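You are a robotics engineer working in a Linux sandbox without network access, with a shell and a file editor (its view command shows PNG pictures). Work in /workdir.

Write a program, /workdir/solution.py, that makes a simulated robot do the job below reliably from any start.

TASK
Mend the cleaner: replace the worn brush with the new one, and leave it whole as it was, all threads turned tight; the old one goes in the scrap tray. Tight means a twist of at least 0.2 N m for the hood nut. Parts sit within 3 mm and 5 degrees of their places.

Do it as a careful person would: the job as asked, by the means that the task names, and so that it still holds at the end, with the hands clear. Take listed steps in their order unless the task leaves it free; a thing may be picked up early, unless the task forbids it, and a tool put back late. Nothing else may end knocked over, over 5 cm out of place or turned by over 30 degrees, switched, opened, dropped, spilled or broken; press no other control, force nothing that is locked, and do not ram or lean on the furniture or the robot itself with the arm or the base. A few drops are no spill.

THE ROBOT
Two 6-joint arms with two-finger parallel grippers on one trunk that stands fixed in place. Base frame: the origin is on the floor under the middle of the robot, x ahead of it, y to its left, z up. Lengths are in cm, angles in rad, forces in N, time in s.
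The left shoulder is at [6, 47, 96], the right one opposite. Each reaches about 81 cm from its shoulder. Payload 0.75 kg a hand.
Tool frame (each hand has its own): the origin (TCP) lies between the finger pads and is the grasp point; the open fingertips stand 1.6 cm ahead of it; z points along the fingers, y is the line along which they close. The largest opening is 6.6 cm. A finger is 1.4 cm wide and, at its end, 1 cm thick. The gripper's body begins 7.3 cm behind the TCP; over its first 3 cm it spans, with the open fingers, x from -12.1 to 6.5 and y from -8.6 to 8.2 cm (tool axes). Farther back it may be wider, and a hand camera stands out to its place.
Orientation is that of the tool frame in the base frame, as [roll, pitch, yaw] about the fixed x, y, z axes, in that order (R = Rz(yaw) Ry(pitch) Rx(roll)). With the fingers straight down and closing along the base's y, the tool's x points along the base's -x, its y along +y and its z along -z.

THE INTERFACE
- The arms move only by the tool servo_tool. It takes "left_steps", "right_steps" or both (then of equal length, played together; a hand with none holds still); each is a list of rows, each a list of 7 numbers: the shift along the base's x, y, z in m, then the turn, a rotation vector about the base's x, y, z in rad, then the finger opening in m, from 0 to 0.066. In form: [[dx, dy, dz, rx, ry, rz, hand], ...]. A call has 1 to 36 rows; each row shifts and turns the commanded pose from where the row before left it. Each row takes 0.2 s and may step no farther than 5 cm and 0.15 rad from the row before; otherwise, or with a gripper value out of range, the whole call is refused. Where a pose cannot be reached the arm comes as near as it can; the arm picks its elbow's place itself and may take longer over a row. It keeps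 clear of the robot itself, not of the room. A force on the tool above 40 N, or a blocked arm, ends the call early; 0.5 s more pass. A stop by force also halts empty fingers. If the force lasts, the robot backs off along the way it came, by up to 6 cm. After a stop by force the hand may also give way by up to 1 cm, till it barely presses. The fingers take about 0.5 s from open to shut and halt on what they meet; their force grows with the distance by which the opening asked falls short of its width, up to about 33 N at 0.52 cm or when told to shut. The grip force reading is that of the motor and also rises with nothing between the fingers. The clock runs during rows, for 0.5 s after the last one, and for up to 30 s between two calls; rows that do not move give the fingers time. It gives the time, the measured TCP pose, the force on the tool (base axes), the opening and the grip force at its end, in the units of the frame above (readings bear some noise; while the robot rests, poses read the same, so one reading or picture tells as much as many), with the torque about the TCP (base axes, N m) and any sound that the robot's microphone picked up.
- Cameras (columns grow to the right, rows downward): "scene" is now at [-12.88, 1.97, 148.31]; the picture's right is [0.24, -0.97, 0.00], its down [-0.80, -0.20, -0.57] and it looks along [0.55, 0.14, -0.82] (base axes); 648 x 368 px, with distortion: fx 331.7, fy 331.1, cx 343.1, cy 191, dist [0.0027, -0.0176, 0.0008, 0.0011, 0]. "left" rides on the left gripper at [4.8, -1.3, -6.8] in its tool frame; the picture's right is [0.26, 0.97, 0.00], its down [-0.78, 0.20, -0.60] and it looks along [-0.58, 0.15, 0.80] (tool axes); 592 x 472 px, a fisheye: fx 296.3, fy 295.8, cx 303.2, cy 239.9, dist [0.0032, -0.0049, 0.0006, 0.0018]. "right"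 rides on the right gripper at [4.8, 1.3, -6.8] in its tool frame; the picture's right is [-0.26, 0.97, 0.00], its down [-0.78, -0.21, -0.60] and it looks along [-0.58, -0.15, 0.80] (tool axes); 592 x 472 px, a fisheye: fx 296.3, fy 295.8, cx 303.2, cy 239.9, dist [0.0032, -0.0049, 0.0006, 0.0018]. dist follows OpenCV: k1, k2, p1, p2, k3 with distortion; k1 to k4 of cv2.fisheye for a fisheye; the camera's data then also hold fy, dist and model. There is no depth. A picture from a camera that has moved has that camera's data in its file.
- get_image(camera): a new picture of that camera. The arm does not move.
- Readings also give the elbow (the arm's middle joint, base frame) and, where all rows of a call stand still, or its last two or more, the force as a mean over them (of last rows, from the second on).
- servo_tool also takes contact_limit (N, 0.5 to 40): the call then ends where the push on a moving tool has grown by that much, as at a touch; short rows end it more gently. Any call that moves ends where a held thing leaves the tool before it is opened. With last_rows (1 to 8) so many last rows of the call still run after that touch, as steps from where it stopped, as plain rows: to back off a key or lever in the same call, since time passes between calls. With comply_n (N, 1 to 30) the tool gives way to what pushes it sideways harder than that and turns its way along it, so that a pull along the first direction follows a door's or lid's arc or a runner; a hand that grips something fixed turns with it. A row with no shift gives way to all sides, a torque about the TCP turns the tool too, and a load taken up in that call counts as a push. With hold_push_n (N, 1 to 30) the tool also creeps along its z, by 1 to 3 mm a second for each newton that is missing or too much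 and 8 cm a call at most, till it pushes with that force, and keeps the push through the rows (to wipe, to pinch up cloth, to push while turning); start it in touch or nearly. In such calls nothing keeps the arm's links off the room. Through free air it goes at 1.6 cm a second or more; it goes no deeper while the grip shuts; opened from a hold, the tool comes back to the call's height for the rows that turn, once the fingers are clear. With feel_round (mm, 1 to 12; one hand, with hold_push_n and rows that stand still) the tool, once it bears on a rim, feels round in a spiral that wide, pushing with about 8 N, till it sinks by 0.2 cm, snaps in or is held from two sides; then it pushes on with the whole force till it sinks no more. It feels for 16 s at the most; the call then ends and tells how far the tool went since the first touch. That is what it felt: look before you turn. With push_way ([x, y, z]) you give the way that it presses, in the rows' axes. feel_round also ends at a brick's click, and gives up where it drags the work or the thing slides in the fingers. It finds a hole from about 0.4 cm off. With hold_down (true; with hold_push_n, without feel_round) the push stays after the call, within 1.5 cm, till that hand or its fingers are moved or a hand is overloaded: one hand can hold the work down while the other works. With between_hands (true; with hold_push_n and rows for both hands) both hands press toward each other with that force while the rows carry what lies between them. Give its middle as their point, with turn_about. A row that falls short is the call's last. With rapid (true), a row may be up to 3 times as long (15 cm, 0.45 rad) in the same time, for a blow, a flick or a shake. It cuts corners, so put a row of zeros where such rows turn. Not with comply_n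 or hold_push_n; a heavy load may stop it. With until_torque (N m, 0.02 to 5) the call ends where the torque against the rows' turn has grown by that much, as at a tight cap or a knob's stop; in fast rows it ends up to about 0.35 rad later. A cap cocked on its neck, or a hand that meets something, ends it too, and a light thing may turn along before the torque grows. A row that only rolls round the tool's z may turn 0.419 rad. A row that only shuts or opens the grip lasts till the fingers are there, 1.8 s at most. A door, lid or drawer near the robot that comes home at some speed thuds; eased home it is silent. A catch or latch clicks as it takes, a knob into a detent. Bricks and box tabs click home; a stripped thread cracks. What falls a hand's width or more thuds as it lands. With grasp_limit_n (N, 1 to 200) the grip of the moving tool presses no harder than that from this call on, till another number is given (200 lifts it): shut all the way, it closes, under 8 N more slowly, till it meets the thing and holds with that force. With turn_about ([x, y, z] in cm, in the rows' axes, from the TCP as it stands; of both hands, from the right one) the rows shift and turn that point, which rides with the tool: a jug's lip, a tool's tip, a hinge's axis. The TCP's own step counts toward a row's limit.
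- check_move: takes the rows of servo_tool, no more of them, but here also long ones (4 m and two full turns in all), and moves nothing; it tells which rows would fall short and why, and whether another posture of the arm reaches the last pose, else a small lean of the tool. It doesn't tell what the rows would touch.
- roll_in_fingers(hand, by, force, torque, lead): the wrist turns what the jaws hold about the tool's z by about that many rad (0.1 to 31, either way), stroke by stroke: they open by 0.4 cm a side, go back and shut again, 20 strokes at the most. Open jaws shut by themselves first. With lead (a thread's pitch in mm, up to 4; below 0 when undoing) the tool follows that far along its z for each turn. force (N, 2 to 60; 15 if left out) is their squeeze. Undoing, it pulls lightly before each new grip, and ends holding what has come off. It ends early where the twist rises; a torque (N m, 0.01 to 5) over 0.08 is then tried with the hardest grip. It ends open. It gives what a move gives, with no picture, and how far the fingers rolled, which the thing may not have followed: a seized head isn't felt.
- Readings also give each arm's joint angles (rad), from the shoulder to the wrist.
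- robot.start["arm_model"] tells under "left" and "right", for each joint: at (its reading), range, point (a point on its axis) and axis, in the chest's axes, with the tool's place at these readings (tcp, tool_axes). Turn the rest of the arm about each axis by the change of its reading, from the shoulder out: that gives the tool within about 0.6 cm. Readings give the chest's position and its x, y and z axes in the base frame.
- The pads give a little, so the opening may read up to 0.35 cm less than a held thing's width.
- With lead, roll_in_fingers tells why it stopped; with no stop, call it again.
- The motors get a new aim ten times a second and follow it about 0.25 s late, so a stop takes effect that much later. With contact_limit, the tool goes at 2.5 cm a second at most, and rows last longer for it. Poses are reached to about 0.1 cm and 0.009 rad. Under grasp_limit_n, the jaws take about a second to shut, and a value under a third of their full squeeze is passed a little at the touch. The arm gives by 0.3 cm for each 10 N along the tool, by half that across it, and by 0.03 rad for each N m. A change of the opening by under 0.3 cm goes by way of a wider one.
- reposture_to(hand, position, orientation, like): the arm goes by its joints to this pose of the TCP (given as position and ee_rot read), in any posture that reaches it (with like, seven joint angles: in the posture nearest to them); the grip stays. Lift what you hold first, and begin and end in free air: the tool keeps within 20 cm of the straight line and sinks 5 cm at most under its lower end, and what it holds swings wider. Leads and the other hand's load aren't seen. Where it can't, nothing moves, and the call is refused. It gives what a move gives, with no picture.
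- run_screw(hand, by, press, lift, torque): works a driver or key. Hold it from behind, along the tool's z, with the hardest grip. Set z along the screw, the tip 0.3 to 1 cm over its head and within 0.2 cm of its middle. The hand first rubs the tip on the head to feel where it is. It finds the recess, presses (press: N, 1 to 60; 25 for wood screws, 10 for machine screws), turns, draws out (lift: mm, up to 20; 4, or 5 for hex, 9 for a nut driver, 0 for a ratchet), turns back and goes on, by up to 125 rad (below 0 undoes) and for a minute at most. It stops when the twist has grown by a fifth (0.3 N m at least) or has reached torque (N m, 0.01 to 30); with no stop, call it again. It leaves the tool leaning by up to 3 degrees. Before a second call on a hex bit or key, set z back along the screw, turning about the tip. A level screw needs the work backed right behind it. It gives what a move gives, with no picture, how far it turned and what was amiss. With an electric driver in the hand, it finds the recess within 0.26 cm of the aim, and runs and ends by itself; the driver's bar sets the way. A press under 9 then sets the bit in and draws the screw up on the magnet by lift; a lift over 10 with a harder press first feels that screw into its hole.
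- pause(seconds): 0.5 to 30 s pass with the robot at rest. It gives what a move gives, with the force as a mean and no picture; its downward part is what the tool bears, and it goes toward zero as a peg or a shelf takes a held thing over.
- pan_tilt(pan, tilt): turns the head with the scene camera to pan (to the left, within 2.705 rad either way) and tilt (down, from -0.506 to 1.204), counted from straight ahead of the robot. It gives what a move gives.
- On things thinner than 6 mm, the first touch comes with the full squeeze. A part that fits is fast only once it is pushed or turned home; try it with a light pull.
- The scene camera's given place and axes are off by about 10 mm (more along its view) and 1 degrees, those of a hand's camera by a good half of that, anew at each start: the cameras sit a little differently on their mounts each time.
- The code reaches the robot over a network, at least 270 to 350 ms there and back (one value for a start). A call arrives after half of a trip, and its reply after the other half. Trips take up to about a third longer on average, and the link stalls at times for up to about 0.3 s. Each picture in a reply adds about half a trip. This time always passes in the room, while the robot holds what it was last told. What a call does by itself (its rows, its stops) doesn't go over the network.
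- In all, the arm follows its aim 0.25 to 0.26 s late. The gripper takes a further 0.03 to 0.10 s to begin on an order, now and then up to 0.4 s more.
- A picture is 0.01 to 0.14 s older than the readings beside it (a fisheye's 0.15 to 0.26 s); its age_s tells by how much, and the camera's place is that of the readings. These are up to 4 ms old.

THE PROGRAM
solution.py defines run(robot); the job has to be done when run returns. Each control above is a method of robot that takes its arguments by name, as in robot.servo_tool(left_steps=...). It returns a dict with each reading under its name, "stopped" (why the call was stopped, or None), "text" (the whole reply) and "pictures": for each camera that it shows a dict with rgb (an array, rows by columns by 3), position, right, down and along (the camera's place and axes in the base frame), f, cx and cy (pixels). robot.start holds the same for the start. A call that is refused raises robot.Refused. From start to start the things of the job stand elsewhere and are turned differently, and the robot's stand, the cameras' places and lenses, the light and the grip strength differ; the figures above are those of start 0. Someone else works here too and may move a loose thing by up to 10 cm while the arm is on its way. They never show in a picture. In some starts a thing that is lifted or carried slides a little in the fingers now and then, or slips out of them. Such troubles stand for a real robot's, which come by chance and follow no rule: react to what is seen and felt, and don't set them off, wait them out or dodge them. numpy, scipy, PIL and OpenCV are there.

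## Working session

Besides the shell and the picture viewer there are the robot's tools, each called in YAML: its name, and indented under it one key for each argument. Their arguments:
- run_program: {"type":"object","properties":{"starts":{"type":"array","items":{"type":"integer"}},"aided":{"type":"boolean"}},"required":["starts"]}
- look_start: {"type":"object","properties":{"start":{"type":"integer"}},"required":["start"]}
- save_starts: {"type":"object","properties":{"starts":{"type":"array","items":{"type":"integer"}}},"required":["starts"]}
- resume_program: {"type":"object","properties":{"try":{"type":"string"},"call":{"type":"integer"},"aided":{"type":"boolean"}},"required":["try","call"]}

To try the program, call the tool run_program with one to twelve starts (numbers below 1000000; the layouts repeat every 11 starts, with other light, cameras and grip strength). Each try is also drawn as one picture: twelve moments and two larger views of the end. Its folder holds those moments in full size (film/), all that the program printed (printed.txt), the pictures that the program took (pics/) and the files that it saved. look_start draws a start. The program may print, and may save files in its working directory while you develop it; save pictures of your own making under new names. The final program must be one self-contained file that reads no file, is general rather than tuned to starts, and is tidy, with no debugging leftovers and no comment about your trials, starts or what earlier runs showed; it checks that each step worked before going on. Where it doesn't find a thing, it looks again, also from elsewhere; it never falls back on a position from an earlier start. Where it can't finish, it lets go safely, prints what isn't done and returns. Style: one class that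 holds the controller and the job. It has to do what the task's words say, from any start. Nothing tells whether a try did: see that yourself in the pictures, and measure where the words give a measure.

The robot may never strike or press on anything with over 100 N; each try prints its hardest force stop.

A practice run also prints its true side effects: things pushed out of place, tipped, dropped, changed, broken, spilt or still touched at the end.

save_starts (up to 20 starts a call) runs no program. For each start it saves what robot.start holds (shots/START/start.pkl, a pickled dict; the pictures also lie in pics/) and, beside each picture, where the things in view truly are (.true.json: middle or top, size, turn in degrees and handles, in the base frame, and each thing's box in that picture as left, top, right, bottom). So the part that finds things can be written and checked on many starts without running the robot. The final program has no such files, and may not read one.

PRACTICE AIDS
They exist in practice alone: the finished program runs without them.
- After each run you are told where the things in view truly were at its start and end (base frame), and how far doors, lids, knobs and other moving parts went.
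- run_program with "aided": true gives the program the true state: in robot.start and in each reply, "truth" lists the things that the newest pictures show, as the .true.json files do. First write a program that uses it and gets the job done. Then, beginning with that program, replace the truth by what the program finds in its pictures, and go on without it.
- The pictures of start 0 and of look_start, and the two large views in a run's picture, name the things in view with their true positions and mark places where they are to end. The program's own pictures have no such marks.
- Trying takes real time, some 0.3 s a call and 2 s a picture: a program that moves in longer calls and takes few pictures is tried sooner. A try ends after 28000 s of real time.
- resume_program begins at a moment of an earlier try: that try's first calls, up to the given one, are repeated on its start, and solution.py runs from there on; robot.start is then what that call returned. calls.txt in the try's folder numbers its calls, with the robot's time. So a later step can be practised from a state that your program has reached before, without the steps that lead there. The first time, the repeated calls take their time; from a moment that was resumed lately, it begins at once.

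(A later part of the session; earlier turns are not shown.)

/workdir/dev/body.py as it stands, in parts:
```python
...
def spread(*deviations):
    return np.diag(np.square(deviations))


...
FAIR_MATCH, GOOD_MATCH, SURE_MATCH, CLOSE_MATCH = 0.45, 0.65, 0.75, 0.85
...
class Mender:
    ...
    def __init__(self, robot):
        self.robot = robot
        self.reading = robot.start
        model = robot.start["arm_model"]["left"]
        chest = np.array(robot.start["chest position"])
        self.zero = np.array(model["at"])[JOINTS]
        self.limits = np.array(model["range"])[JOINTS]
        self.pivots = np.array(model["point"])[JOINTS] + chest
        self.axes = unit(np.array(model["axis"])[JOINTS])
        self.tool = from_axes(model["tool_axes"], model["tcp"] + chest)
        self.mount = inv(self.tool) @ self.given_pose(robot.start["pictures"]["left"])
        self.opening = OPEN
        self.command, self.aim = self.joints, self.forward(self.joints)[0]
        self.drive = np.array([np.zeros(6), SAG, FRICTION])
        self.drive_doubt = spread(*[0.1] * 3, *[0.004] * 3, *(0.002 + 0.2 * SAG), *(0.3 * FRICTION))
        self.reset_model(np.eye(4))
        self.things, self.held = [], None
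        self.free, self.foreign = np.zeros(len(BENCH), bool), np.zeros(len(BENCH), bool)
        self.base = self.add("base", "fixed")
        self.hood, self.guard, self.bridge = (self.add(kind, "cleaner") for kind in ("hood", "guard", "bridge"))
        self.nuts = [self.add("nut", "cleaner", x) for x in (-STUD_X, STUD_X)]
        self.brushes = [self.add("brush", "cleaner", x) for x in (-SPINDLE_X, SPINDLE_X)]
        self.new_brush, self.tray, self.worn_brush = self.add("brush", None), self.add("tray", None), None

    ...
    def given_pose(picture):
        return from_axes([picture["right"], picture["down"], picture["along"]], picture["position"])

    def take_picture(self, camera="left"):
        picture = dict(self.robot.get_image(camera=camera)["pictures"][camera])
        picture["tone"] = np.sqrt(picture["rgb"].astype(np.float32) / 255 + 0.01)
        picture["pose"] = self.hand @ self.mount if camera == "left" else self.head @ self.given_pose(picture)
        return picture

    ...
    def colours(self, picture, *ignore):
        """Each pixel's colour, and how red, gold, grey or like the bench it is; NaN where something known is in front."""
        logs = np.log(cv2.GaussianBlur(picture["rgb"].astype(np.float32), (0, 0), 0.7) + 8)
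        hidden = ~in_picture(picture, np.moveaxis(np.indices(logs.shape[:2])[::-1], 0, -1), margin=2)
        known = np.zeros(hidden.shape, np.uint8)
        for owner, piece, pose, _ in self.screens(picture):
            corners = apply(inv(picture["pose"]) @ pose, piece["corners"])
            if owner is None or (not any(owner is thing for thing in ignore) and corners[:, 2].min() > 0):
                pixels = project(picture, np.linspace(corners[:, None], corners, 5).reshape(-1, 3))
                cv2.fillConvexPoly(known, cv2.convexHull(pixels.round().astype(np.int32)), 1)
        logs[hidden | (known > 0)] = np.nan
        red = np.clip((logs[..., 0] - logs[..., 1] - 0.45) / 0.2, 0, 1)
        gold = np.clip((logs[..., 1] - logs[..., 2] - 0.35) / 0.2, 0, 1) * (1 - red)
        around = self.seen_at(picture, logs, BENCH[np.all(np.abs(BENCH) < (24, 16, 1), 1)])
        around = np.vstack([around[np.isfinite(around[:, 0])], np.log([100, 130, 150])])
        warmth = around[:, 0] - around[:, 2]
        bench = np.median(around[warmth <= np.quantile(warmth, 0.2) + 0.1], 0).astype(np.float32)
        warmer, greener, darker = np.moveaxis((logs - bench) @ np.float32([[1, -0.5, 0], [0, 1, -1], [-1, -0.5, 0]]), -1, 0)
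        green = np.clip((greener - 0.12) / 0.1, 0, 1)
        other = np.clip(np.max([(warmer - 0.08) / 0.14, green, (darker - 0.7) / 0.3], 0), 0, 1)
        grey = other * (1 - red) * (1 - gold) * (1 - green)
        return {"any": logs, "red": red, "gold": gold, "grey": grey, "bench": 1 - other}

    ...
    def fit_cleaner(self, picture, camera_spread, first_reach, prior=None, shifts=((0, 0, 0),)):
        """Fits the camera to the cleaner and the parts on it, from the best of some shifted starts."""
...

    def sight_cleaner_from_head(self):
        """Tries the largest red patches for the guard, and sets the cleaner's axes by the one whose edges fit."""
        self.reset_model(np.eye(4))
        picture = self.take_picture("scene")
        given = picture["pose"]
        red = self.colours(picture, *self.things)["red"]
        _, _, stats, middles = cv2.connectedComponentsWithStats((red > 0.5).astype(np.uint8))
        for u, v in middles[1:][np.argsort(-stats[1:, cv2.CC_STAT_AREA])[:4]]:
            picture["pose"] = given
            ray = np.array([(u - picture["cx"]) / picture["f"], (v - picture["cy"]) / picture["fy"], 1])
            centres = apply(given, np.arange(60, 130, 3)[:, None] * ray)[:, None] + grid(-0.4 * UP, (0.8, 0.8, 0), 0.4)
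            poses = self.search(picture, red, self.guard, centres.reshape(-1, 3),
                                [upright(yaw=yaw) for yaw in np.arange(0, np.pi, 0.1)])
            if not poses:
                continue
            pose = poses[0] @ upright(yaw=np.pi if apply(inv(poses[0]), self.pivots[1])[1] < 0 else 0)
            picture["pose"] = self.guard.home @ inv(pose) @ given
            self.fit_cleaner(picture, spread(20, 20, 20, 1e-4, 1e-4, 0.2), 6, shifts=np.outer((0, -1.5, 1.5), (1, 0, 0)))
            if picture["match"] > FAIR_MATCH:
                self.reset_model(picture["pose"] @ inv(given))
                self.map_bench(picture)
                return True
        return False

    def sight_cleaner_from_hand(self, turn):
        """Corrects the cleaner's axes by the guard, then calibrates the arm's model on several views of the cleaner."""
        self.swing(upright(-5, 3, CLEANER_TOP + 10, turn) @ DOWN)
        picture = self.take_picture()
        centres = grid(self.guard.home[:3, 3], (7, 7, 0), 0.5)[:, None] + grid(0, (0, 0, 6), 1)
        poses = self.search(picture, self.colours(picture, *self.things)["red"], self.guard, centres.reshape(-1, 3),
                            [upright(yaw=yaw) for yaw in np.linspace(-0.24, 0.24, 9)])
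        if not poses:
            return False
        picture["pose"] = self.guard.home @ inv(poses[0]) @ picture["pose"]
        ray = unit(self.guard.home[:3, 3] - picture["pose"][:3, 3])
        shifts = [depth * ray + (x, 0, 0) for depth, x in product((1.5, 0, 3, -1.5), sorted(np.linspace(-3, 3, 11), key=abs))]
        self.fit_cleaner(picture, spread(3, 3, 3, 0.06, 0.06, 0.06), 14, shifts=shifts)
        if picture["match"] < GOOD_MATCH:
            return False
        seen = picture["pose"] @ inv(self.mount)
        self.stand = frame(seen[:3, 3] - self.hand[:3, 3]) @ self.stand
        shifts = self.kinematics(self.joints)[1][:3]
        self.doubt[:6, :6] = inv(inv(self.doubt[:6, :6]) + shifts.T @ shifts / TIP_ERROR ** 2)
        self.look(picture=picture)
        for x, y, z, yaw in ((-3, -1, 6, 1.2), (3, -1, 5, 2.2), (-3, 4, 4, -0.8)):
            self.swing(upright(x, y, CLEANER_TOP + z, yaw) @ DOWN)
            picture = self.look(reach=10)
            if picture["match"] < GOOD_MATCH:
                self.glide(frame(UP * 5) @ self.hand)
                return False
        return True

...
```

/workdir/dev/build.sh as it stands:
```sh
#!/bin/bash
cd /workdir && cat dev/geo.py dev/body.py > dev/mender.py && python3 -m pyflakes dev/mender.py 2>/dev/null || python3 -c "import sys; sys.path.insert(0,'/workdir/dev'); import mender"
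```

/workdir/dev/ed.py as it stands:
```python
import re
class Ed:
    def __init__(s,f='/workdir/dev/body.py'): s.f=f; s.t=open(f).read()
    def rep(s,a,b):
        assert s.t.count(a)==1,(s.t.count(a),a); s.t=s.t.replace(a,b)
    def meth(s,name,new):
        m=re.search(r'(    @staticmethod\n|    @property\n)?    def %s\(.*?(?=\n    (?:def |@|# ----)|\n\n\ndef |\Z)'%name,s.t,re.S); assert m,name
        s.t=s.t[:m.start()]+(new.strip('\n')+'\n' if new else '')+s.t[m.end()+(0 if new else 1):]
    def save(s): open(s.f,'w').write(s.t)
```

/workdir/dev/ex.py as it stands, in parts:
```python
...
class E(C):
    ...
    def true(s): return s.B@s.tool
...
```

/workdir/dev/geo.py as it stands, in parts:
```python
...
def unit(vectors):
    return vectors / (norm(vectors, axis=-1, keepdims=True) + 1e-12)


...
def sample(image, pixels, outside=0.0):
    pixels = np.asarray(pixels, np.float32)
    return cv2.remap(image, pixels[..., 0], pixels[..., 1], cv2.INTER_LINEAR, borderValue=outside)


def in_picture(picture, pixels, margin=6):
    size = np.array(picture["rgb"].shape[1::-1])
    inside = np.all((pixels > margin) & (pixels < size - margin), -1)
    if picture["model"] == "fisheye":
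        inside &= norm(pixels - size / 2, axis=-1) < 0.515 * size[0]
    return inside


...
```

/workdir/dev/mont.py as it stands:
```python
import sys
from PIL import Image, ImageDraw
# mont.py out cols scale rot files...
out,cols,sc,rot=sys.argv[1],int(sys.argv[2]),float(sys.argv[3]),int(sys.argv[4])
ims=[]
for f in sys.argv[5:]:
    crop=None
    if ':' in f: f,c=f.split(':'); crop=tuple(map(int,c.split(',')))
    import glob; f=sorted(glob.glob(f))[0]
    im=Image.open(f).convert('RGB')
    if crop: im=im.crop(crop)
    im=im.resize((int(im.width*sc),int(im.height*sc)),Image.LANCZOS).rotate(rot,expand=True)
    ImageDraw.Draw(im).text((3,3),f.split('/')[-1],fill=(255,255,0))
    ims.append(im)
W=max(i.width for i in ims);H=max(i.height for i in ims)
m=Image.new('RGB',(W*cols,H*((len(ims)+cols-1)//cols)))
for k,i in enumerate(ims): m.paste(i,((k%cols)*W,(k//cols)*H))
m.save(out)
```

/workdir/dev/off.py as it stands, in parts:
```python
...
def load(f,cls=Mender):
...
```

```bash
cd /workdir; cat dev/t_head.py; cat dev/dbg.py; cat dev/off.py; ls shots | wc -l; ls shots/200 shots/200/pics; python3 -c "
import pickle,json
s=pickle.load(open('shots/200/start.pkl','rb')); print(s.keys()); print(s['pictures']['scene'].keys())
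s=pickle.load(open('shots/0/start.pkl','rb')); print(s.keys())
import glob
print(open(glob.glob('shots/200/pics/*scene.true.json')[0]).read()[:2500])
"
```

```text
import os; os.environ['OMP_NUM_THREADS']='1'
import json,time
from off import *
from multiprocessing import Pool
np.set_printoptions(precision=2,suppress=True,linewidth=200)
class R:
    def __init__(s,st): s.start=st
    def get_image(s,camera): return s.start
def one(d):
    st=pickle.load(open(d+'/start.pkl','rb')); m=Mender(R(st)); t0=time.time()
    tr={t['name']:t for t in json.load(open(d+'/pics/000_scene.true.json'))['things']}
    pics=[]; tp=m.take_picture
    m.take_picture=lambda c='left':(pics.append(tp(c)),pics[-1])[1]
    ok=m.sight_cleaner_from_head(); pic=pics[0]
    c=np.array([*tr['splash guard']['centre'][:2],74]) if 'splash guard' in tr else np.zeros(3)
    e=xyz(inv(m.stand)); overlay(m,pic,'/tmp/h%s.jpg'%d.split('/')[-1])
    return d.split('/')[-1],ok,pic.get('match',0),np.r_[e[:3]-c,e[3]-45],time.time()-t0
if __name__=='__main__':
    ds=['/workdir/shots/'+a for a in sys.argv[1:]] or sorted(glob.glob('/workdir/shots/*'))
    res=Pool(2).map(one,ds)
    for r in res:
        if len(res)<20 or not r[1] or r[2]<.72 or norm(r[3][:3])>4.5: print(r[0],r[1],'m=%.2f'%r[2],r[3],'%.1fs'%r[4])
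    E=np.array([r[3] for r in res if r[1]]); print('mean',E.mean(0),'sd',E.std(0),'match',np.quantile([r[2] for r in res],[0,.05,.25,.5,1]),'t',np.mean([r[4] for r in res]))
import os
os.environ.setdefault('OMP_NUM_THREADS','1')
import sys, json, pickle, time, traceback, functools, warnings
from mender import *
import mender
np.set_printoptions(precision=2, suppress=True, linewidth=220)
CFG=json.load(open('/workdir/dev/cfg.json')) if os.path.exists('/workdir/dev/cfg.json') else {}
class Proxy:
    def __init__(s,r): s._r=r; s.calls=0; s.start=r.start; s.Refused=r.Refused; s.truth={}; s.on=None
    def __getattr__(s,n):
        f=getattr(s._r,n)
        def g(*a,**k):
            s.calls+=1; out=f(*a,**k)
            if s.on: s.on(n,k,out)
            return out
        return g
def xyz(p,inv_ok=False): return np.r_[p[:3,3],np.degrees(np.arctan2(p[1,0],p[0,0]) if abs(p[2,2])>.5 else np.arctan2(p[1,2],p[0,2])),np.degrees(np.arccos(min(1,abs(p[2,2]))) if p[2,2]>-.9 or not inv_ok else np.arccos(p[2,2].clip(-1,1)))]
def overlay(m,pic,name):
    im=cv2.resize((255*(pic['rgb'][...,::-1]/255.)**0.8).astype(np.uint8),None,fx=1.5,fy=1.5,interpolation=cv2.INTER_CUBIC)
    sc=m.screens(pic)
    for t in m.things:
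        if not t.place: continue
        P=m.world_pose(t,pic); pts=m.visible_edges(pic,t,P,sc)[0]
        if not len(pts): continue
        for u in project(pic,apply(inv(pic['pose'])@P,pts)):
            q=(u+.5)*1.5-.5; cv2.circle(im,(int(q[0]*16),int(q[1]*16)),14,{'hand':(255,0,255),'bench':(0,255,255),'astray':(0,128,255)}.get(t.place,(0,255,0)),-1,cv2.LINE_AA,4)
    cv2.imwrite(name,im,[cv2.IMWRITE_JPEG_QUALITY,80])
class Dbg(Mender):
    depth=0; lastpic=None; step=0
    def __init__(s,robot):
        s.logf=open('log.txt','w'); os.makedirs('ov',exist_ok=True); p=Proxy(robot); p.on=s.on_call; s.seen={}
        if CFG.get('resume') and '/ov/' in CFG['resume']:
            import off; m,pic=off.load(CFG['resume']); s.__dict__.update(m.__dict__); p.calls=pic['n']; s.robot=p; s.reading=robot.start
        elif CFG.get('resume'):
            d=pickle.load(open(CFG['resume'],'rb')); p.calls=d.pop('calls'); p.start=d.pop('start'); s.__dict__.update(d); s.robot=p
            for t in s.things: vars(t).update(PARTS[t.kind])
        else: super().__init__(p)
    def say(s,*a): print(f"[{s.robot.calls:4d} {s.reading['t']:6.1f}]"+'  '*s.depth,*a,file=s.logf,flush=True)
    def on_call(s,n,k,out):
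        snd=[l for l in out.get('text','').split('\n') if any(w in l.lower() for w in('sound','thud','click','crack','heard'))]
        if out.get('stopped') or snd: s.say('!!',n,out.get('stopped'),snd)
        if CFG.get('truth'):
            seen={}
            for t in out.get('truth') or []:
                if 'centre' not in t or t['name'] in('leaflet','hold-down bar'): continue
                c=np.array(t['centre'],float); nm=t['name']
                if nm=='brush hood' and not hasattr(s,'W'): s.W=inv(upright(*np.round(c[:2],1),74,np.pi/4))
                if hasattr(s,'W'): seen.setdefault(nm,[]).append((*np.round(apply(s.W,c),2).tolist(),round((t['yaw']+135+180)%360-180,1),t.get('tilt')))
            for nm,v in seen.items():
                if s.seen.get(nm)!=v and 'solar' not in nm and not(s.held and s.held.kind.split()[-1] in nm and not CFG.get('truth')>1): s.say('   TRUE',nm,v)
                s.seen[nm]=v
    def state(s): return {k:v for k,v in s.__dict__.items() if k not in('robot','logf','lastpic','depth')}
    def ckpt(s):
        d=s.state(); d['calls']=s.robot.calls; d['start']={k:v for k,v in s.robot.start.items() if k!='pictures'}; pickle.dump(d,open(f'ck{s.step:02d}_{s.robot.calls}.pkl','wb')); s.say('== step',s.step)
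    def take_picture(s,camera='left'):
        pic=super().take_picture(camera); pic['n']=s.robot.calls
        if CFG.get('pkl',1):
            d=s.state(); d['pic']={k:v for k,v in pic.items() if k not in('tone','rgb')}; d['png']=cv2.imencode('.png',pic['rgb'])[1]
            d['things']=[{k:v for k,v in vars(t).items() if k!='pieces'} for t in s.things]; d['held']=[t is s.held for t in s.things]
            for k in('base','hood','guard','bridge','nuts','brushes','new_brush','tray','worn_brush'): d.pop(k)
            pickle.dump(d,open(f"ov/{pic['n']:04d}.pkl",'wb'))
        return pic
    def look(s,*a,**k):
        h=s.hand; pic=super().look(*a,**k); d=between(h,s.hand)
        s.say('look m=%.2f'%pic['match'],'hand',xyz(s.hand),'corr',d[:3],'%.1fdeg'%np.degrees(norm(d[3:])),*(['held m=%.2f'%s.held.match,s.held.pose[:3,3],np.degrees(between(DOWN,s.held.pose)[3:]) if not s.held.round else np.degrees(s.held.pose[:2,2]),'at',xyz(s.world_pose(s.held))] if s.held else []))
        overlay(s,pic,f"ov/{pic['n']:04d}.jpg"); return pic
    def spot(s,thing,pic,far=True):
        r=super().spot(thing,pic,far); s.say('spot',thing.kind,r,thing.place,'m=%.2f'%getattr(thing,'match',0),xyz(thing.pose,True)); overlay(s,pic,f"ov/{pic['n']:04d}.jpg"); return r
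    def try_at(s,thing,place,pose,pic):
        r=super().try_at(thing,place,pose,pic)
        if r>.6 and thing.fallen or r<.75 and not thing.fallen: s.say('try',thing.kind,place,'m=%.2f'%r,xyz(thing.pose))
        return r
    def fit_cleaner(s,pic,*a,**k):
        r=super().fit_cleaner(pic,*a,**k)
        if k or pic['model']!='fisheye': s.say('fitc m=%.2f'%pic['match'],pic['pose'][:3,3]); overlay(s,pic,f"ov/{pic['n']:04d}.jpg")
        return r
    def search(s,*a,**k):
        t=time.process_time(); r=super().search(*a,**k); s.say('search',len(r),xyz(r[0]) if r else None,'%.1fs'%(time.process_time()-t)); return r
    def follow(s,path,free=True):
        try: super().follow(path,free)
        finally:
            G=s.kinematics(path[-1])[0]; s.say('move' if free else 'push',len(path),xyz(G),'err',between(G,s.hand)[:3],'dq',1e3*(s.joints-path[-1]),'F',np.array(s.reading['left_force']),'gap',s.reading['left_finger_gap'])
    def roll(s,angle,*a,**k):
        r=super().roll(angle,*a,**k); s.say('roll',angle,k,'->%.3f'%s.joints[5],xyz(s.hand),'twist %.2f'%s.twist(),'gap',s.reading['left_finger_gap']); return r
    def set_fingers(s,o,*k):
        super().set_fingers(o,*k); s.say('fingers',o,k,s.reading['left_finger_gap'],s.reading['left_finger_force'],xyz(s.hand))
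    def comes_off(s,nut,grip):
        z=s.hand[2,3]; r=super().comes_off(nut,grip); s.say('pull',r,'rise %.2f'%(s.hand[2,3]-z),'F',s.reading['left_force']); return r
    drop_at=None; carried=0
    def note(s,thing,place,pose):
        if place=='hand' and s.held is None and CFG.get('drop'):
            if not hasattr(s,'rng'): s.rng=np.random.default_rng(int(abs(s.robot.start['left_position'][0]*1e4+s.mount[0,3]*1e6))+CFG.get('seed',0))
            p=CFG['drop'].get(thing.kind,CFG['drop'].get('all',0))
            s.drop_at=s.rng.uniform(*CFG.get('span',(1,40))) if s.rng.random()<p and getattr(thing,'dropped_in',None)!=s.step else None; s.carried=0
        super().note(thing,place,pose)
    def send(s,commands,**k):
        if s.held and s.drop_at is not None:
            p=s.forward(s.command)[0][:3,3]
            for i,c in enumerate(commands):
                q=s.forward(c)[0][:3,3]; s.carried+=norm(q-p)*(i>0); p=q
                if s.carried>s.drop_at and 0<i<len(commands)-3:
                    s.drop_at=None; rows=[]; s.held.dropped_in=s.step
                    for j,s.command in enumerate(commands[max(0,0):i+3]):
                        aim=s.aim_for(s.command); st,s.aim=between(s.aim,aim),aim
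                        rows.append([*(st[:3]/100).tolist(),*st[3:].tolist(),min(6.6,s.held.width+.5)/100 if j>=i else 0.])
                    for f in range(0,len(rows),36): s.reading=s.robot.servo_tool(left_steps=rows[f:f+36])
                    s.say('DROP',s.held.kind,'after %.1f'%s.carried,'at',xyz(s.kinematics(commands[i])[0]@s.held.pose)); s.set_fingers(0); return False
        return super().send(commands,**k)
    def mishap(s,e): s.say('MISHAP',e); print('mishap',e)
    def steps(s):
        def wrap(i,f):
            def g(*a):
                if s.began!=i: s.began=s.step=i; s.ckpt()
                return f(*a)
            return g
        s.began=-1
        return [(d,wrap(i,f),*a) for i,(d,f,*a) in enumerate(super().steps())][s.step:CFG.get('until',99)]
    def withdraw(s):
        s.say('== withdraw'); super().withdraw()
def traced(name):
    def g(s,*a,**k):
        s.say('>',name,*[x.kind for x in a if hasattr(x,'kind')]); s.depth+=1
        try: r=getattr(super(Dbg,s),name)(*a,**k)
        finally: s.depth-=1
        if name=='calibrate_camera': s.say('mount',s.mount[:3,3],cv2.Rodrigues(s.mount[:3,:3])[0].ravel().round(4).tolist())
        if name.startswith('sight'): s.say('stand',r,xyz(inv(s.stand)))
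        if name=='tell_worn_brush': s.say('worn',xyz(s.worn_brush.home))
        return r
    setattr(Dbg,name,g)
for n in 'make_room drag park calibrate_camera sight_cleaner_from_head sight_cleaner_from_hand scene_view find plan_parking pick put_down scrap align fit_on unscrew start_thread tell_worn_brush tighten turn_tight'.split():
    if hasattr(Mender,n): traced(n)
def run(robot):
    t=time.time(); m=Dbg(robot)
    try:
        if CFG.get('exp'):
            import importlib; importlib.import_module(CFG['exp']).go(m)
        else: m.mend()
    except Exception as e:
        m.say(traceback.format_exc()); print('FAILED at step',m.step,repr(e))
    print('calls',m.robot.calls,'t',m.reading['t'],'real %.0f'%(time.time()-t),'cpu %.0f'%time.process_time())
import sys,pickle,glob; sys.path.insert(0,'/workdir/dev')
from mender import *
from dbg import overlay,xyz
def load(f,cls=Mender):
    d=pickle.load(open(f,'rb')); m=cls.__new__(cls); pic=d.pop('pic'); pic['rgb']=cv2.imdecode(d.pop('png'),1); pic['tone']=np.sqrt(pic['rgb'].astype(np.float32)/255+.01)
    th=[SimpleNamespace(**{**t,**PARTS[t['kind']]}) for t in d['things']]; held=[t for t,h in zip(th,d['held']) if h]
    m.__dict__.update(d); m.things=th; m.held=held[0] if held else None
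    m.base,m.hood,m.guard,m.bridge=th[:4]; m.nuts=th[4:6]; m.brushes=th[6:8]; m.new_brush,m.tray=th[8:10]
    for t in th:
        if not hasattr(t,'prior'): t.prior=t.pose
        if not hasattr(t,'fallen'): t.fallen=False
    m.worn_brush=next((t for t in th if t.kind=='worn brush'),None)
    if not hasattr(m,'foreign'): m.foreign=np.zeros(len(BENCH),bool)
    return m,pic
111
shots/200:
pics
start.pkl

shots/200/pics:
000_left.json
000_left.png
000_left.true.json
000_right.json
000_right.png
000_right.true.json
000_scene.json
000_scene.png
000_scene.true.json
dict_keys(['stopped', 'text', 't', 'left_position', 'left_ee_rot', 'left_force', 'left_moment', 'left_finger_gap', 'left_finger_force', 'left_joint angles', 'left_elbow', 'right_position', 'right_ee_rot', 'right_force', 'right_moment', 'right_finger_gap', 'right_finger_force', 'right_joint angles', 'right_elbow', 'chest position', 'chest axes', 'head pan, tilt', 'pictures'])
dict_keys(['position', 'right', 'down', 'along', 'f', 'cx', 'cy', 'fy', 'dist', 'model', 'age_s', 'rgb'])
dict_keys(['stopped', 'text', 't', 'left_position', 'left_ee_rot', 'left_force', 'left_moment', 'left_finger_gap', 'left_finger_force', 'left_joint angles', 'left_elbow', 'right_position', 'right_ee_rot', 'right_force', 'right_moment', 'right_finger_gap', 'right_finger_force', 'right_joint angles', 'right_elbow', 'chest position', 'chest axes', 'head pan, tilt', 'pictures'])
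{"time_s": 0.0, "things": [{"name": "new brush", "centre": [65.5, 11.0, 76.3], "size": [3.0, 3.0, 4.6], "yaw": -133.0, "tilt": 0, "foot_top_z": [74.0, 78.6], "box": [360, 98, 370, 111]}, {"name": "brush hood", "centre": [52.0, 11.7, 81.3], "size": [14.6, 5.2, 6.1], "yaw": -135.0, "tilt": 0, "foot_top_z": [78.3, 84.4], "box": [337, 98, 377, 144]}, {"name": "splash guard", "centre": [52.0, 11.7, 84.8], "size": [13.4, 3.2, 0.8], "yaw": -135.0, "tilt": 0, "foot_top_z": [84.4, 85.2], "box": [341, 100, 373, 129]}, {"name": "hood nut", "centre": [55.9, 15.6, 85.9], "size": [2.5, 2.5, 1.4], "yaw": -135.0, "tilt": 0, "foot_top_z": [85.2, 86.6], "box": [343, 94, 352, 102]}, {"name": "hood nut", "centre": [48.0, 7.7, 85.9], "size": [2.5, 2.5, 1.4], "yaw": -135.0, "tilt": 0, "foot_top_z": [85.2, 86.6], "box": [362, 116, 372, 125]}, {"name": "scrap", "top": [42.9, -0.5, 74.6], "size": [8.4, 8.4], "yaw": 5.0}, {"name": "scrap tray", "centre": [42.9, -0.6, 75.5], "size": [9.0, 9.0, 2.5], "yaw": 5.0, "tilt": 3, "foot_top_z": [74.0, 76.9], "box": [371, 146, 402, 176]}]}
```

```bash
cd /workdir; python3 - <<'E'
import re
s=open('dev/t_head.py').read()
s=s.replace("st=pickle.load(open(d+'/start.pkl','rb')); m=","st=pickle.load(open(d+'/start.pkl','rb')); st['arm_model']=AM; m=")
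s=s.replace("class R:","AM=pickle.load(open(glob.glob('/workdir/runs/030_start142/ck00_0.pkl')[0],'rb'))['start']['arm_model']\nclass R:")
open('dev/t_head.py','w').write(s)
E
ls runs | tail -14; cd dev; time python3 t_head.py
```

```text
029_start137
029_start138
030_start139
030_start140
030_start141
030_start142
030_start143
030_start144
030_start145
030_start146
030_start147
030_start148
030_start149
030_start159
142 True m=0.63 [ 17.94   1.63 -16.36   1.27] 1.9s
234 True m=0.72 [ 0.84  1.46 -3.23  1.82] 1.8s
239 True m=0.72 [ 1.37 -0.05 -1.43  1.55] 2.5s
242 True m=0.80 [ 1.21  0.44 -4.5   1.02] 1.8s
246 True m=0.72 [ 2.68 -4.    0.85 -0.81] 1.7s
261 True m=0.68 [ 0.19 -0.43 -3.12  1.39] 1.6s
mean [ 0.59  0.16 -0.3   0.2 ] sd [1.99 1.1  2.11 0.75] match [0.63 0.73 0.78 0.8  0.87] t 1.6657684128563683
real	1m36.731s
user	2m47.583s
sys	0m13.207s
```

```bash
cd /workdir/dev; cat > t_col.py <<'E'
import json,glob,pickle
from off import *
np.set_printoptions(precision=2,suppress=True,linewidth=200)
rows=[]
for d in sorted(glob.glob('/workdir/shots/*')):
    st=pickle.load(open(d+'/start.pkl','rb')); pic=st['pictures']['scene']
    tr={t['name']:t for t in json.load(open(d+'/pics/000_scene.true.json'))['things']}
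    L=np.log(cv2.GaussianBlur(pic['rgb'].astype(np.float32),(0,0),0.7)+8); C=np.dstack([L[...,0]-L[...,1],L[...,1]-L[...,2]])
    r=[int(d.split('/')[-1])]
    r+=list(np.median(C.reshape(-1,2),0))
    def box(n):
        if n not in tr or 'box' not in tr[n]: return np.full((1,2),np.nan)
        l,t,rr,b=tr[n]['box']; return C[max(t,0):b+1,max(l,0):rr+1].reshape(-1,2)
    g=box('splash guard'); g=g[g[:,0]>=np.quantile(g[:,0],.8)] if np.isfinite(g[0,0]) else g; r+=list(np.median(g,0))
    g=box('scrap tray'); g=g[g[:,1]>=np.quantile(g[:,1],.6)] if np.isfinite(g[0,0]) else g; r+=list(np.median(g,0))
    g=box('new brush'); g=g[g[:,1]>=np.quantile(g[:,1],.75)] if np.isfinite(g[0,0]) else g; r+=list(np.median(g,0))
    rows.append(r)
R=np.array(rows); np.save('/tmp/col.npy',R)
for i,n in enumerate(['med','guard','tray','brush']):
    X=R[:,1+2*i:3+2*i]; print(n,'raw',np.nanquantile(X,[0,.05,.5,.95,1],axis=0).T.ravel(), 'sd',np.nanstd(X,0))
    X=X-R[:,1:3]; print(n,'wb ',np.nanquantile(X,[0,.05,.5,.95,1],axis=0).T.ravel(),'sd',np.nanstd(X,0))
print(R[np.argsort(R[:,3])[:8]])
for k in range(11): print(k,np.nanmean(R[R[:,0]%11==k,1:3],0),np.nanmean(R[R[:,0]%11==k,3:5]-R[R[:,0]%11==k,1:3],0))
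E
python3 t_col.py
```

```text
med raw [-0.23 -0.06 -0.01  0.07  0.1  -0.12 -0.06 -0.01  0.06  0.09] sd [0.04 0.04]
med wb  [0. 0. 0. 0. 0. 0. 0. 0. 0. 0.] sd [0. 0.]
guard raw [0.64 0.77 0.83 0.92 0.93 0.11 0.17 0.22 0.29 0.32] sd [0.04 0.04]
guard wb  [0.81 0.82 0.84 0.86 0.88 0.2  0.21 0.23 0.25 0.26] sd [0.01 0.01]
tray raw [-0.02  0.13  0.19  0.27  0.29  1.01  1.05  1.19  1.32  1.39] sd [0.04 0.08]
tray wb  [0.18 0.18 0.19 0.21 0.22 1.07 1.11 1.2  1.31 1.33] sd [0.01 0.06]
brush raw [-0.06  0.09  0.15  0.24  0.28  0.51  0.58  0.67  0.76  0.81] sd [0.05 0.05]
brush wb  [0.11 0.13 0.16 0.19 0.2  0.6  0.62 0.67 0.72 0.73] sd [0.02 0.03]
[[142.    -0.23  -0.11   0.64   0.14  -0.02   1.15  -0.06   0.56]
 [218.    -0.09  -0.12   0.74   0.11   0.1    1.04   0.04   0.51]
 [  5.    -0.05  -0.03   0.76   0.18   0.13   1.05   0.12   0.6 ]
 [263.    -0.08  -0.06   0.76   0.16   0.12   1.13   0.09   0.61]
 [282.    -0.08  -0.06   0.77   0.17   0.12   1.1    0.1    0.67]
 [  4.    -0.06  -0.07   0.77   0.17   0.13   1.02   0.11   0.61]
 [275.    -0.06  -0.06   0.77   0.16   0.13   1.12   0.11   0.61]
 [  6.    -0.06  -0.06   0.78   0.17   0.13   1.01   0.06   0.62]]
0 [ 0.01 -0.  ] [0.84 0.24]
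1 [-0.02 -0.01] [0.83 0.23]
2 [0.03 0.02] [0.83 0.23]
3 [-0.02 -0.01] [0.84 0.23]
4 [-0. -0.] [0.84 0.23]
5 [-0.01 -0.02] [0.83 0.23]
6 [ 0.   -0.01] [0.84 0.23]
7 [-0.02 -0.02] [0.84 0.24]
8 [0.01 0.  ] [0.84 0.23]
9 [-0.01 -0.02] [0.84 0.24]
10 [-0.03 -0.02] [0.84 0.23]
```

```bash
cd /workdir; python3 dev/mont.py /tmp/m.png 2 1.2 0 shots/142/pics/000_scene.png shots/261/pics/000_scene.png shots/246/pics/000_scene.png shots/0/pics/000_scene.png
```

```text
(no output)
```

View /tmp/m.png

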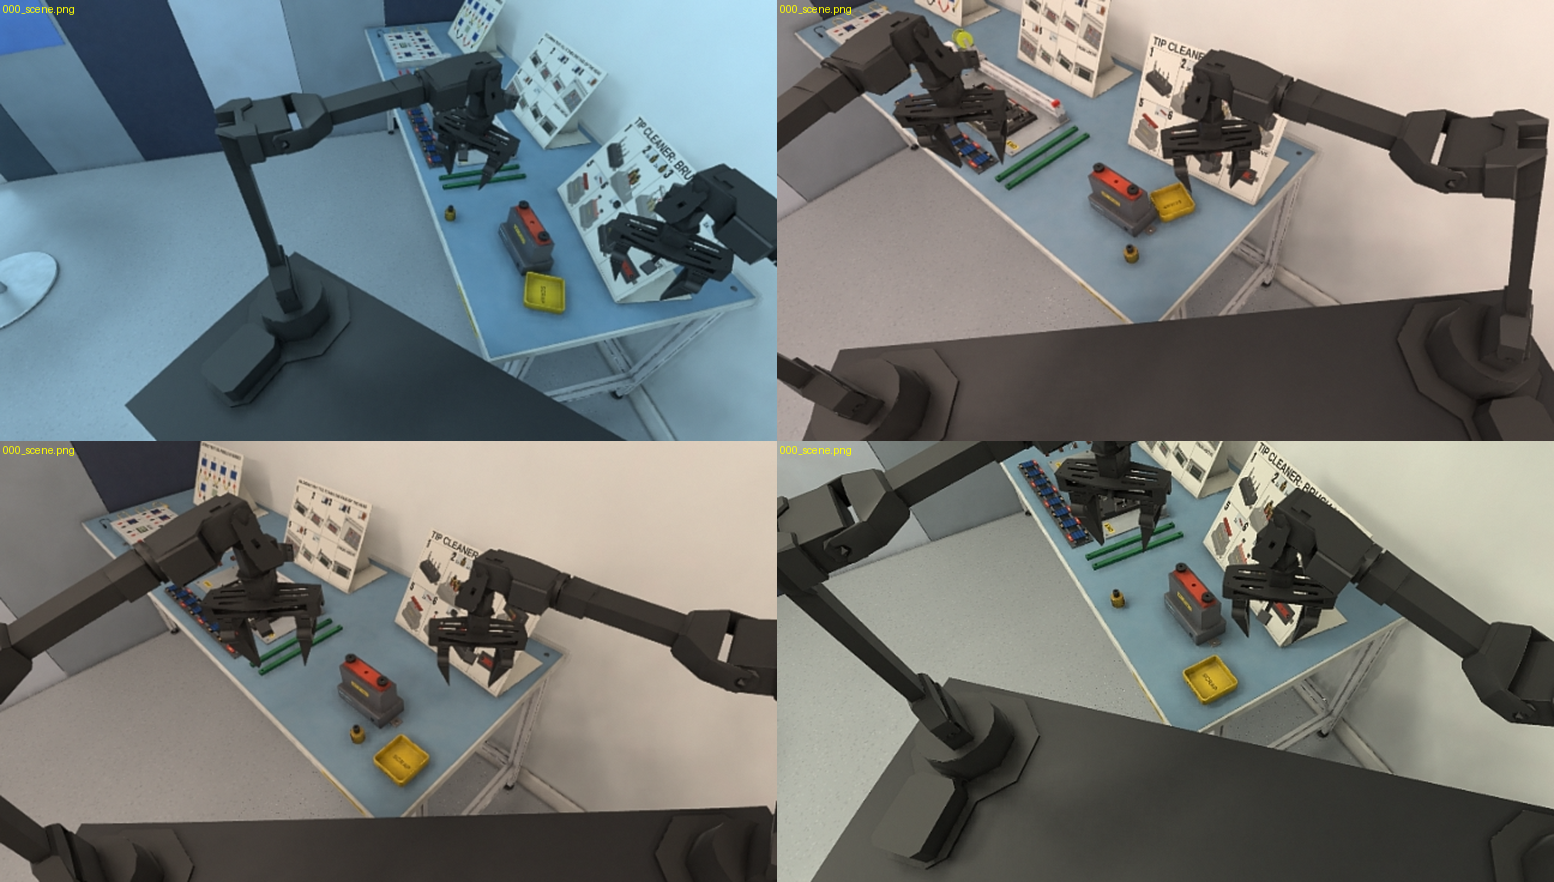

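```bash
cd /workdir/dev; cat > t_col2.py <<'E'
import json,glob,pickle
from off import *
np.set_printoptions(precision=2,suppress=True,linewidth=200)
rows=[]
for d in sorted(glob.glob('/workdir/shots/*')):
    st=pickle.load(open(d+'/start.pkl','rb')); pic=st['pictures']['left']
    tr={t['name']:t for t in json.load(open(d+'/pics/000_left.true.json'))['things']}
    L=np.log(cv2.GaussianBlur(pic['rgb'].astype(np.float32),(0,0),0.7)+8); C=np.dstack([L[...,0]-L[...,1],L[...,1]-L[...,2]])
    r=[int(d.split('/')[-1])]
    r+=list(np.median(C.reshape(-1,2),0))
    def box(n):
        if n not in tr or 'box' not in tr[n]: return np.full((1,2),np.nan)
        l,t,rr,b=tr[n]['box']; return C[max(t,0):b+1,max(l,0):rr+1].reshape(-1,2)
    g=box('splash guard'); g=g[g[:,0]>=np.quantile(g[:,0],.8)] if np.isfinite(g[0,0]) else g; r+=list(np.median(g,0))
    g=box('scrap tray'); g=g[g[:,1]>=np.quantile(g[:,1],.6)] if np.isfinite(g[0,0]) else g; r+=list(np.median(g,0))
    g=box('new brush'); g=g[g[:,1]>=np.quantile(g[:,1],.75)] if np.isfinite(g[0,0]) else g; r+=list(np.median(g,0))
    rows.append(r)
R=np.array(rows); np.save('/tmp/col2.npy',R)
for i,n in enumerate(['med','guard','tray','brush']):
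    X=R[:,1+2*i:3+2*i]; print(n,'raw',np.nanquantile(X,[0,.05,.5,.95,1],axis=0).T.ravel(), 'sd',np.nanstd(X,0))
    X=X-R[:,1:3]; print(n,'wb ',np.nanquantile(X,[0,.05,.5,.95,1],axis=0).T.ravel(),'sd',np.nanstd(X,0))
print(R[np.argsort(R[:,3])[:8]])
for k in range(11): print(k,np.nanmean(R[R[:,0]%11==k,1:3],0),np.nanmean(R[R[:,0]%11==k,3:5]-R[R[:,0]%11==k,1:3],0))
S=np.load('/tmp/col.npy'); print(np.corrcoef(np.c_[S[:,1:3],R[:,1:3]].T))
E
python3 t_col2.py; cd ..; ls runs/030_start142/ov | head -20; ls runs/030_start142/pics | head
```

```text
med raw [-0.13 -0.08 -0.02  0.03  0.07 -0.13 -0.08 -0.02  0.03  0.07] sd [0.03 0.04]
med wb  [0. 0. 0. 0. 0. 0. 0. 0. 0. 0.] sd [0. 0.]
guard raw [-0.06  0.07  0.86  0.93  0.96 -0.08  0.03  0.23  0.31  0.36] sd [0.23 0.08]
guard wb  [0.02 0.13 0.89 0.91 0.91 0.   0.04 0.26 0.29 0.29] sd [0.22 0.07]
tray raw [-0.01  0.12  0.18  0.23  0.29  0.16  0.98  1.13  1.32  1.42] sd [0.04 0.15]
tray wb  [0.04 0.19 0.2  0.22 0.22 0.19 1.06 1.15 1.33 1.38] sd [0.02 0.14]
brush raw [0.07 0.12 0.18 0.24 0.3  0.15 0.55 0.7  0.78 0.81] sd [0.04 0.1 ]
brush wb  [0.13 0.17 0.2  0.22 0.31 0.17 0.6  0.72 0.76 0.77] sd [0.02 0.09]
[[250.    -0.07  -0.04  -0.06  -0.04   0.13   1.21   0.13   0.66]
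 [286.    -0.08  -0.1   -0.04  -0.08   0.11   0.99   0.12   0.62]
 [275.    -0.03  -0.06  -0.01  -0.04   0.17   1.07   0.18   0.68]
 [272.    -0.1   -0.06   0.04  -0.03   0.12   1.22   0.1    0.63]
 [226.    -0.01  -0.03   0.05  -0.01   0.18   1.06   0.21   0.73]
 [283.    -0.02   0.01   0.06   0.05   0.2    1.3    0.2    0.71]
 [273.    -0.03  -0.02   0.08   0.02   0.17   1.13   0.17   0.75]
 [  3.     0.01   0.     0.22   0.1    0.21   1.23   0.22   0.74]]
0 [-0.01 -0.03] [0.66 0.19]
1 [-0.03 -0.03] [0.89 0.27]
2 [ 0.   -0.01] [0.82 0.25]
3 [-0.03 -0.02] [0.82 0.25]
4 [-0.02 -0.01] [0.89 0.27]
5 [-0.02 -0.03] [0.83 0.24]
6 [-0.04 -0.04] [0.75 0.21]
7 [-0.02 -0.01] [0.88 0.26]
8 [-0.02 -0.03] [0.65 0.2 ]
9 [-0.03 -0.03] [0.77 0.23]
10 [-0.03 -0.04] [0.89 0.27]
[[1.   0.67 0.44 0.24]
 [0.67 1.   0.43 0.63]
 [0.44 0.43 1.   0.74]
 [0.24 0.63 0.74 1.  ]]
0004.pkl
0006.pkl
0008.pkl
0010.pkl
0011.jpg
0011.pkl
0013.pkl
0016.jpg
0016.pkl
0023.pkl
0025.pkl
0027.pkl
0029.pkl
0030.jpg
0030.pkl
0036.pkl
0038.pkl
0040.pkl
0042.pkl
0043.jpg
000_left.json
000_left.png
000_right.json
000_right.png
000_scene.json
000_scene.png
004_left.json
004_left.png
007_left.json
007_left.png
```

```bash
cd /workdir/dev; cp body.py body_v4.py; python3 - <<'E'
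from ed import Ed
e=Ed()
e.rep('''        self.mount = inv(self.tool) @ self.given_pose(robot.start["pictures"]["left"])
''','''        self.mount = inv(self.tool) @ self.given_pose(robot.start["pictures"]["left"])
        self.casts = {camera: colour_cast(picture) for camera, picture in robot.start["pictures"].items()}
''')
e.rep('''        picture["tone"] = np.sqrt(picture["rgb"].astype(np.float32) / 255 + 0.01)
''','''        picture["tone"], picture["cast"] = np.sqrt(picture["rgb"].astype(np.float32) / 255 + 0.01), self.casts[camera]
''')
e.rep('''        logs = np.log(cv2.GaussianBlur(picture["rgb"].astype(np.float32), (0, 0), 0.7) + 8)
''','''        logs = log_colours(picture) - picture["cast"]
''')
e.rep('''            self.fit_cleaner(picture, spread(20, 20, 20, 1e-4, 1e-4, 0.2), 6, shifts=np.outer((0, -1.5, 1.5), (1, 0, 0)))
            if picture["match"] > FAIR_MATCH:
''','''            self.fit_cleaner(picture, spread(20, 20, 20, 1e-4, 1e-4, 0.2), 6,
                             shifts=self.shifts_to_try(picture, (0, 8, -8, 16), (0, -1.5, 1.5)))
            if picture["match"] > GOOD_MATCH:
''')
e.rep('''        ray = unit(self.guard.home[:3, 3] - picture["pose"][:3, 3])
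        shifts = [depth * ray + (x, 0, 0) for depth, x in product((1.5, 0, 3, -1.5), sorted(np.linspace(-3, 3, 11), key=abs))]
''','''        shifts = self.shifts_to_try(picture, (1.5, 0, 3, -1.5), sorted(np.linspace(-3, 3, 11), key=abs))
''')
e.rep('''    def sight_cleaner_from_head(self):
''','''    def shifts_to_try(self, picture, nearer, along):
        """Shifts of the camera that the guard's colour leaves in doubt: towards the guard, and along it."""
        ray = unit(self.guard.home[:3, 3] - picture["pose"][:3, 3])
        return [depth * ray + (x, 0, 0) for depth, x in product(nearer, along)]

    def sight_cleaner_from_head(self):
''')
e.save()
e=Ed('/workdir/dev/geo.py')
e.rep('''def in_picture(''','''def log_colours(picture):
    return np.log(cv2.GaussianBlur(picture["rgb"].astype(np.float32), (0, 0), 0.7) + 8)


def colour_cast(picture):
    """A camera's cast, as logarithms, from a wide view, most of which is grey."""
    logs = log_colours(picture)
    return np.median(logs - logs[..., 1:2], (0, 1))


def in_picture(''')
e.rep('''    pixels = np.asarray(pixels, np.float32)
''','''    pixels = np.asarray(pixels, np.float32)
    if not pixels.size:
        return np.zeros(pixels.shape[:-1] + image.shape[2:])
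''')
e.save()
E
./build.sh; grep -n "Traceback" -A25 ../runs/030_start139/log.txt | head -60; time python3 t_head.py
```

```text
721:[ 398  945.8] Traceback (most recent call last):
722-  File "/workdir/dev/dbg.py", line 136, in run
723-    import importlib; importlib.import_module(CFG['exp']).go(m)
724-                      ~~~~~~~~~~~~~~~~~~~~~~~~~~~~~~~~~~~~~~^^^
725-  File "/workdir/dev/x_scen.py", line 36, in go
726-    n=m.robot.calls; m.persist(m.bring,t,m.park); m.say('SCEN ok',name,m.robot.calls-n); print('scen ok',name,m.robot.calls-n)
727-                     ~~~~~~~~~^^^^^^^^^^^^^^^^^^
728-  File "/workdir/dev/mender.py", line 1391, in persist
729-    return step(*arguments)
730-  File "/workdir/dev/mender.py", line 1416, in bring
731-    self.pick(thing)
732-    ~~~~~~~~~^^^^^^^
733-  File "/workdir/dev/dbg.py", line 123, in g
734-    try: r=getattr(super(Dbg,s),name)(*a,**k)
735-           ~~~~~~~~~~~~~~~~~~~~~~~~~~^^^^^^^^
736-  File "/workdir/dev/mender.py", line 1137, in pick
737-    self.make_room(thing)
738-    ~~~~~~~~~~~~~~^^^^^^^
739-  File "/workdir/dev/dbg.py", line 123, in g
740-    try: r=getattr(super(Dbg,s),name)(*a,**k)
741-           ~~~~~~~~~~~~~~~~~~~~~~~~~~^^^^^^^^
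742-  File "/workdir/dev/mender.py", line 1162, in make_room
743-    self.drag(thing)
744-    ~~~~~~~~~^^^^^^^
745-  File "/workdir/dev/dbg.py", line 123, in g
746-    try: r=getattr(super(Dbg,s),name)(*a,**k)
241 True m=0.82 [-0.93 -1.32  4.41 -1.9 ] 2.9s
242 True m=0.81 [ 1.27  0.45 -4.54  0.97] 3.4s
246 True m=0.76 [ 2.53 -4.01  1.04 -0.88] 3.3s
mean [0.14 0.06 0.11 0.06] sd [1.2  1.08 1.47 0.75] match [0.74 0.76 0.79 0.81 0.89] t 3.211484921945108
real	3m6.239s
user	5m45.808s
sys	0m3.260s
```

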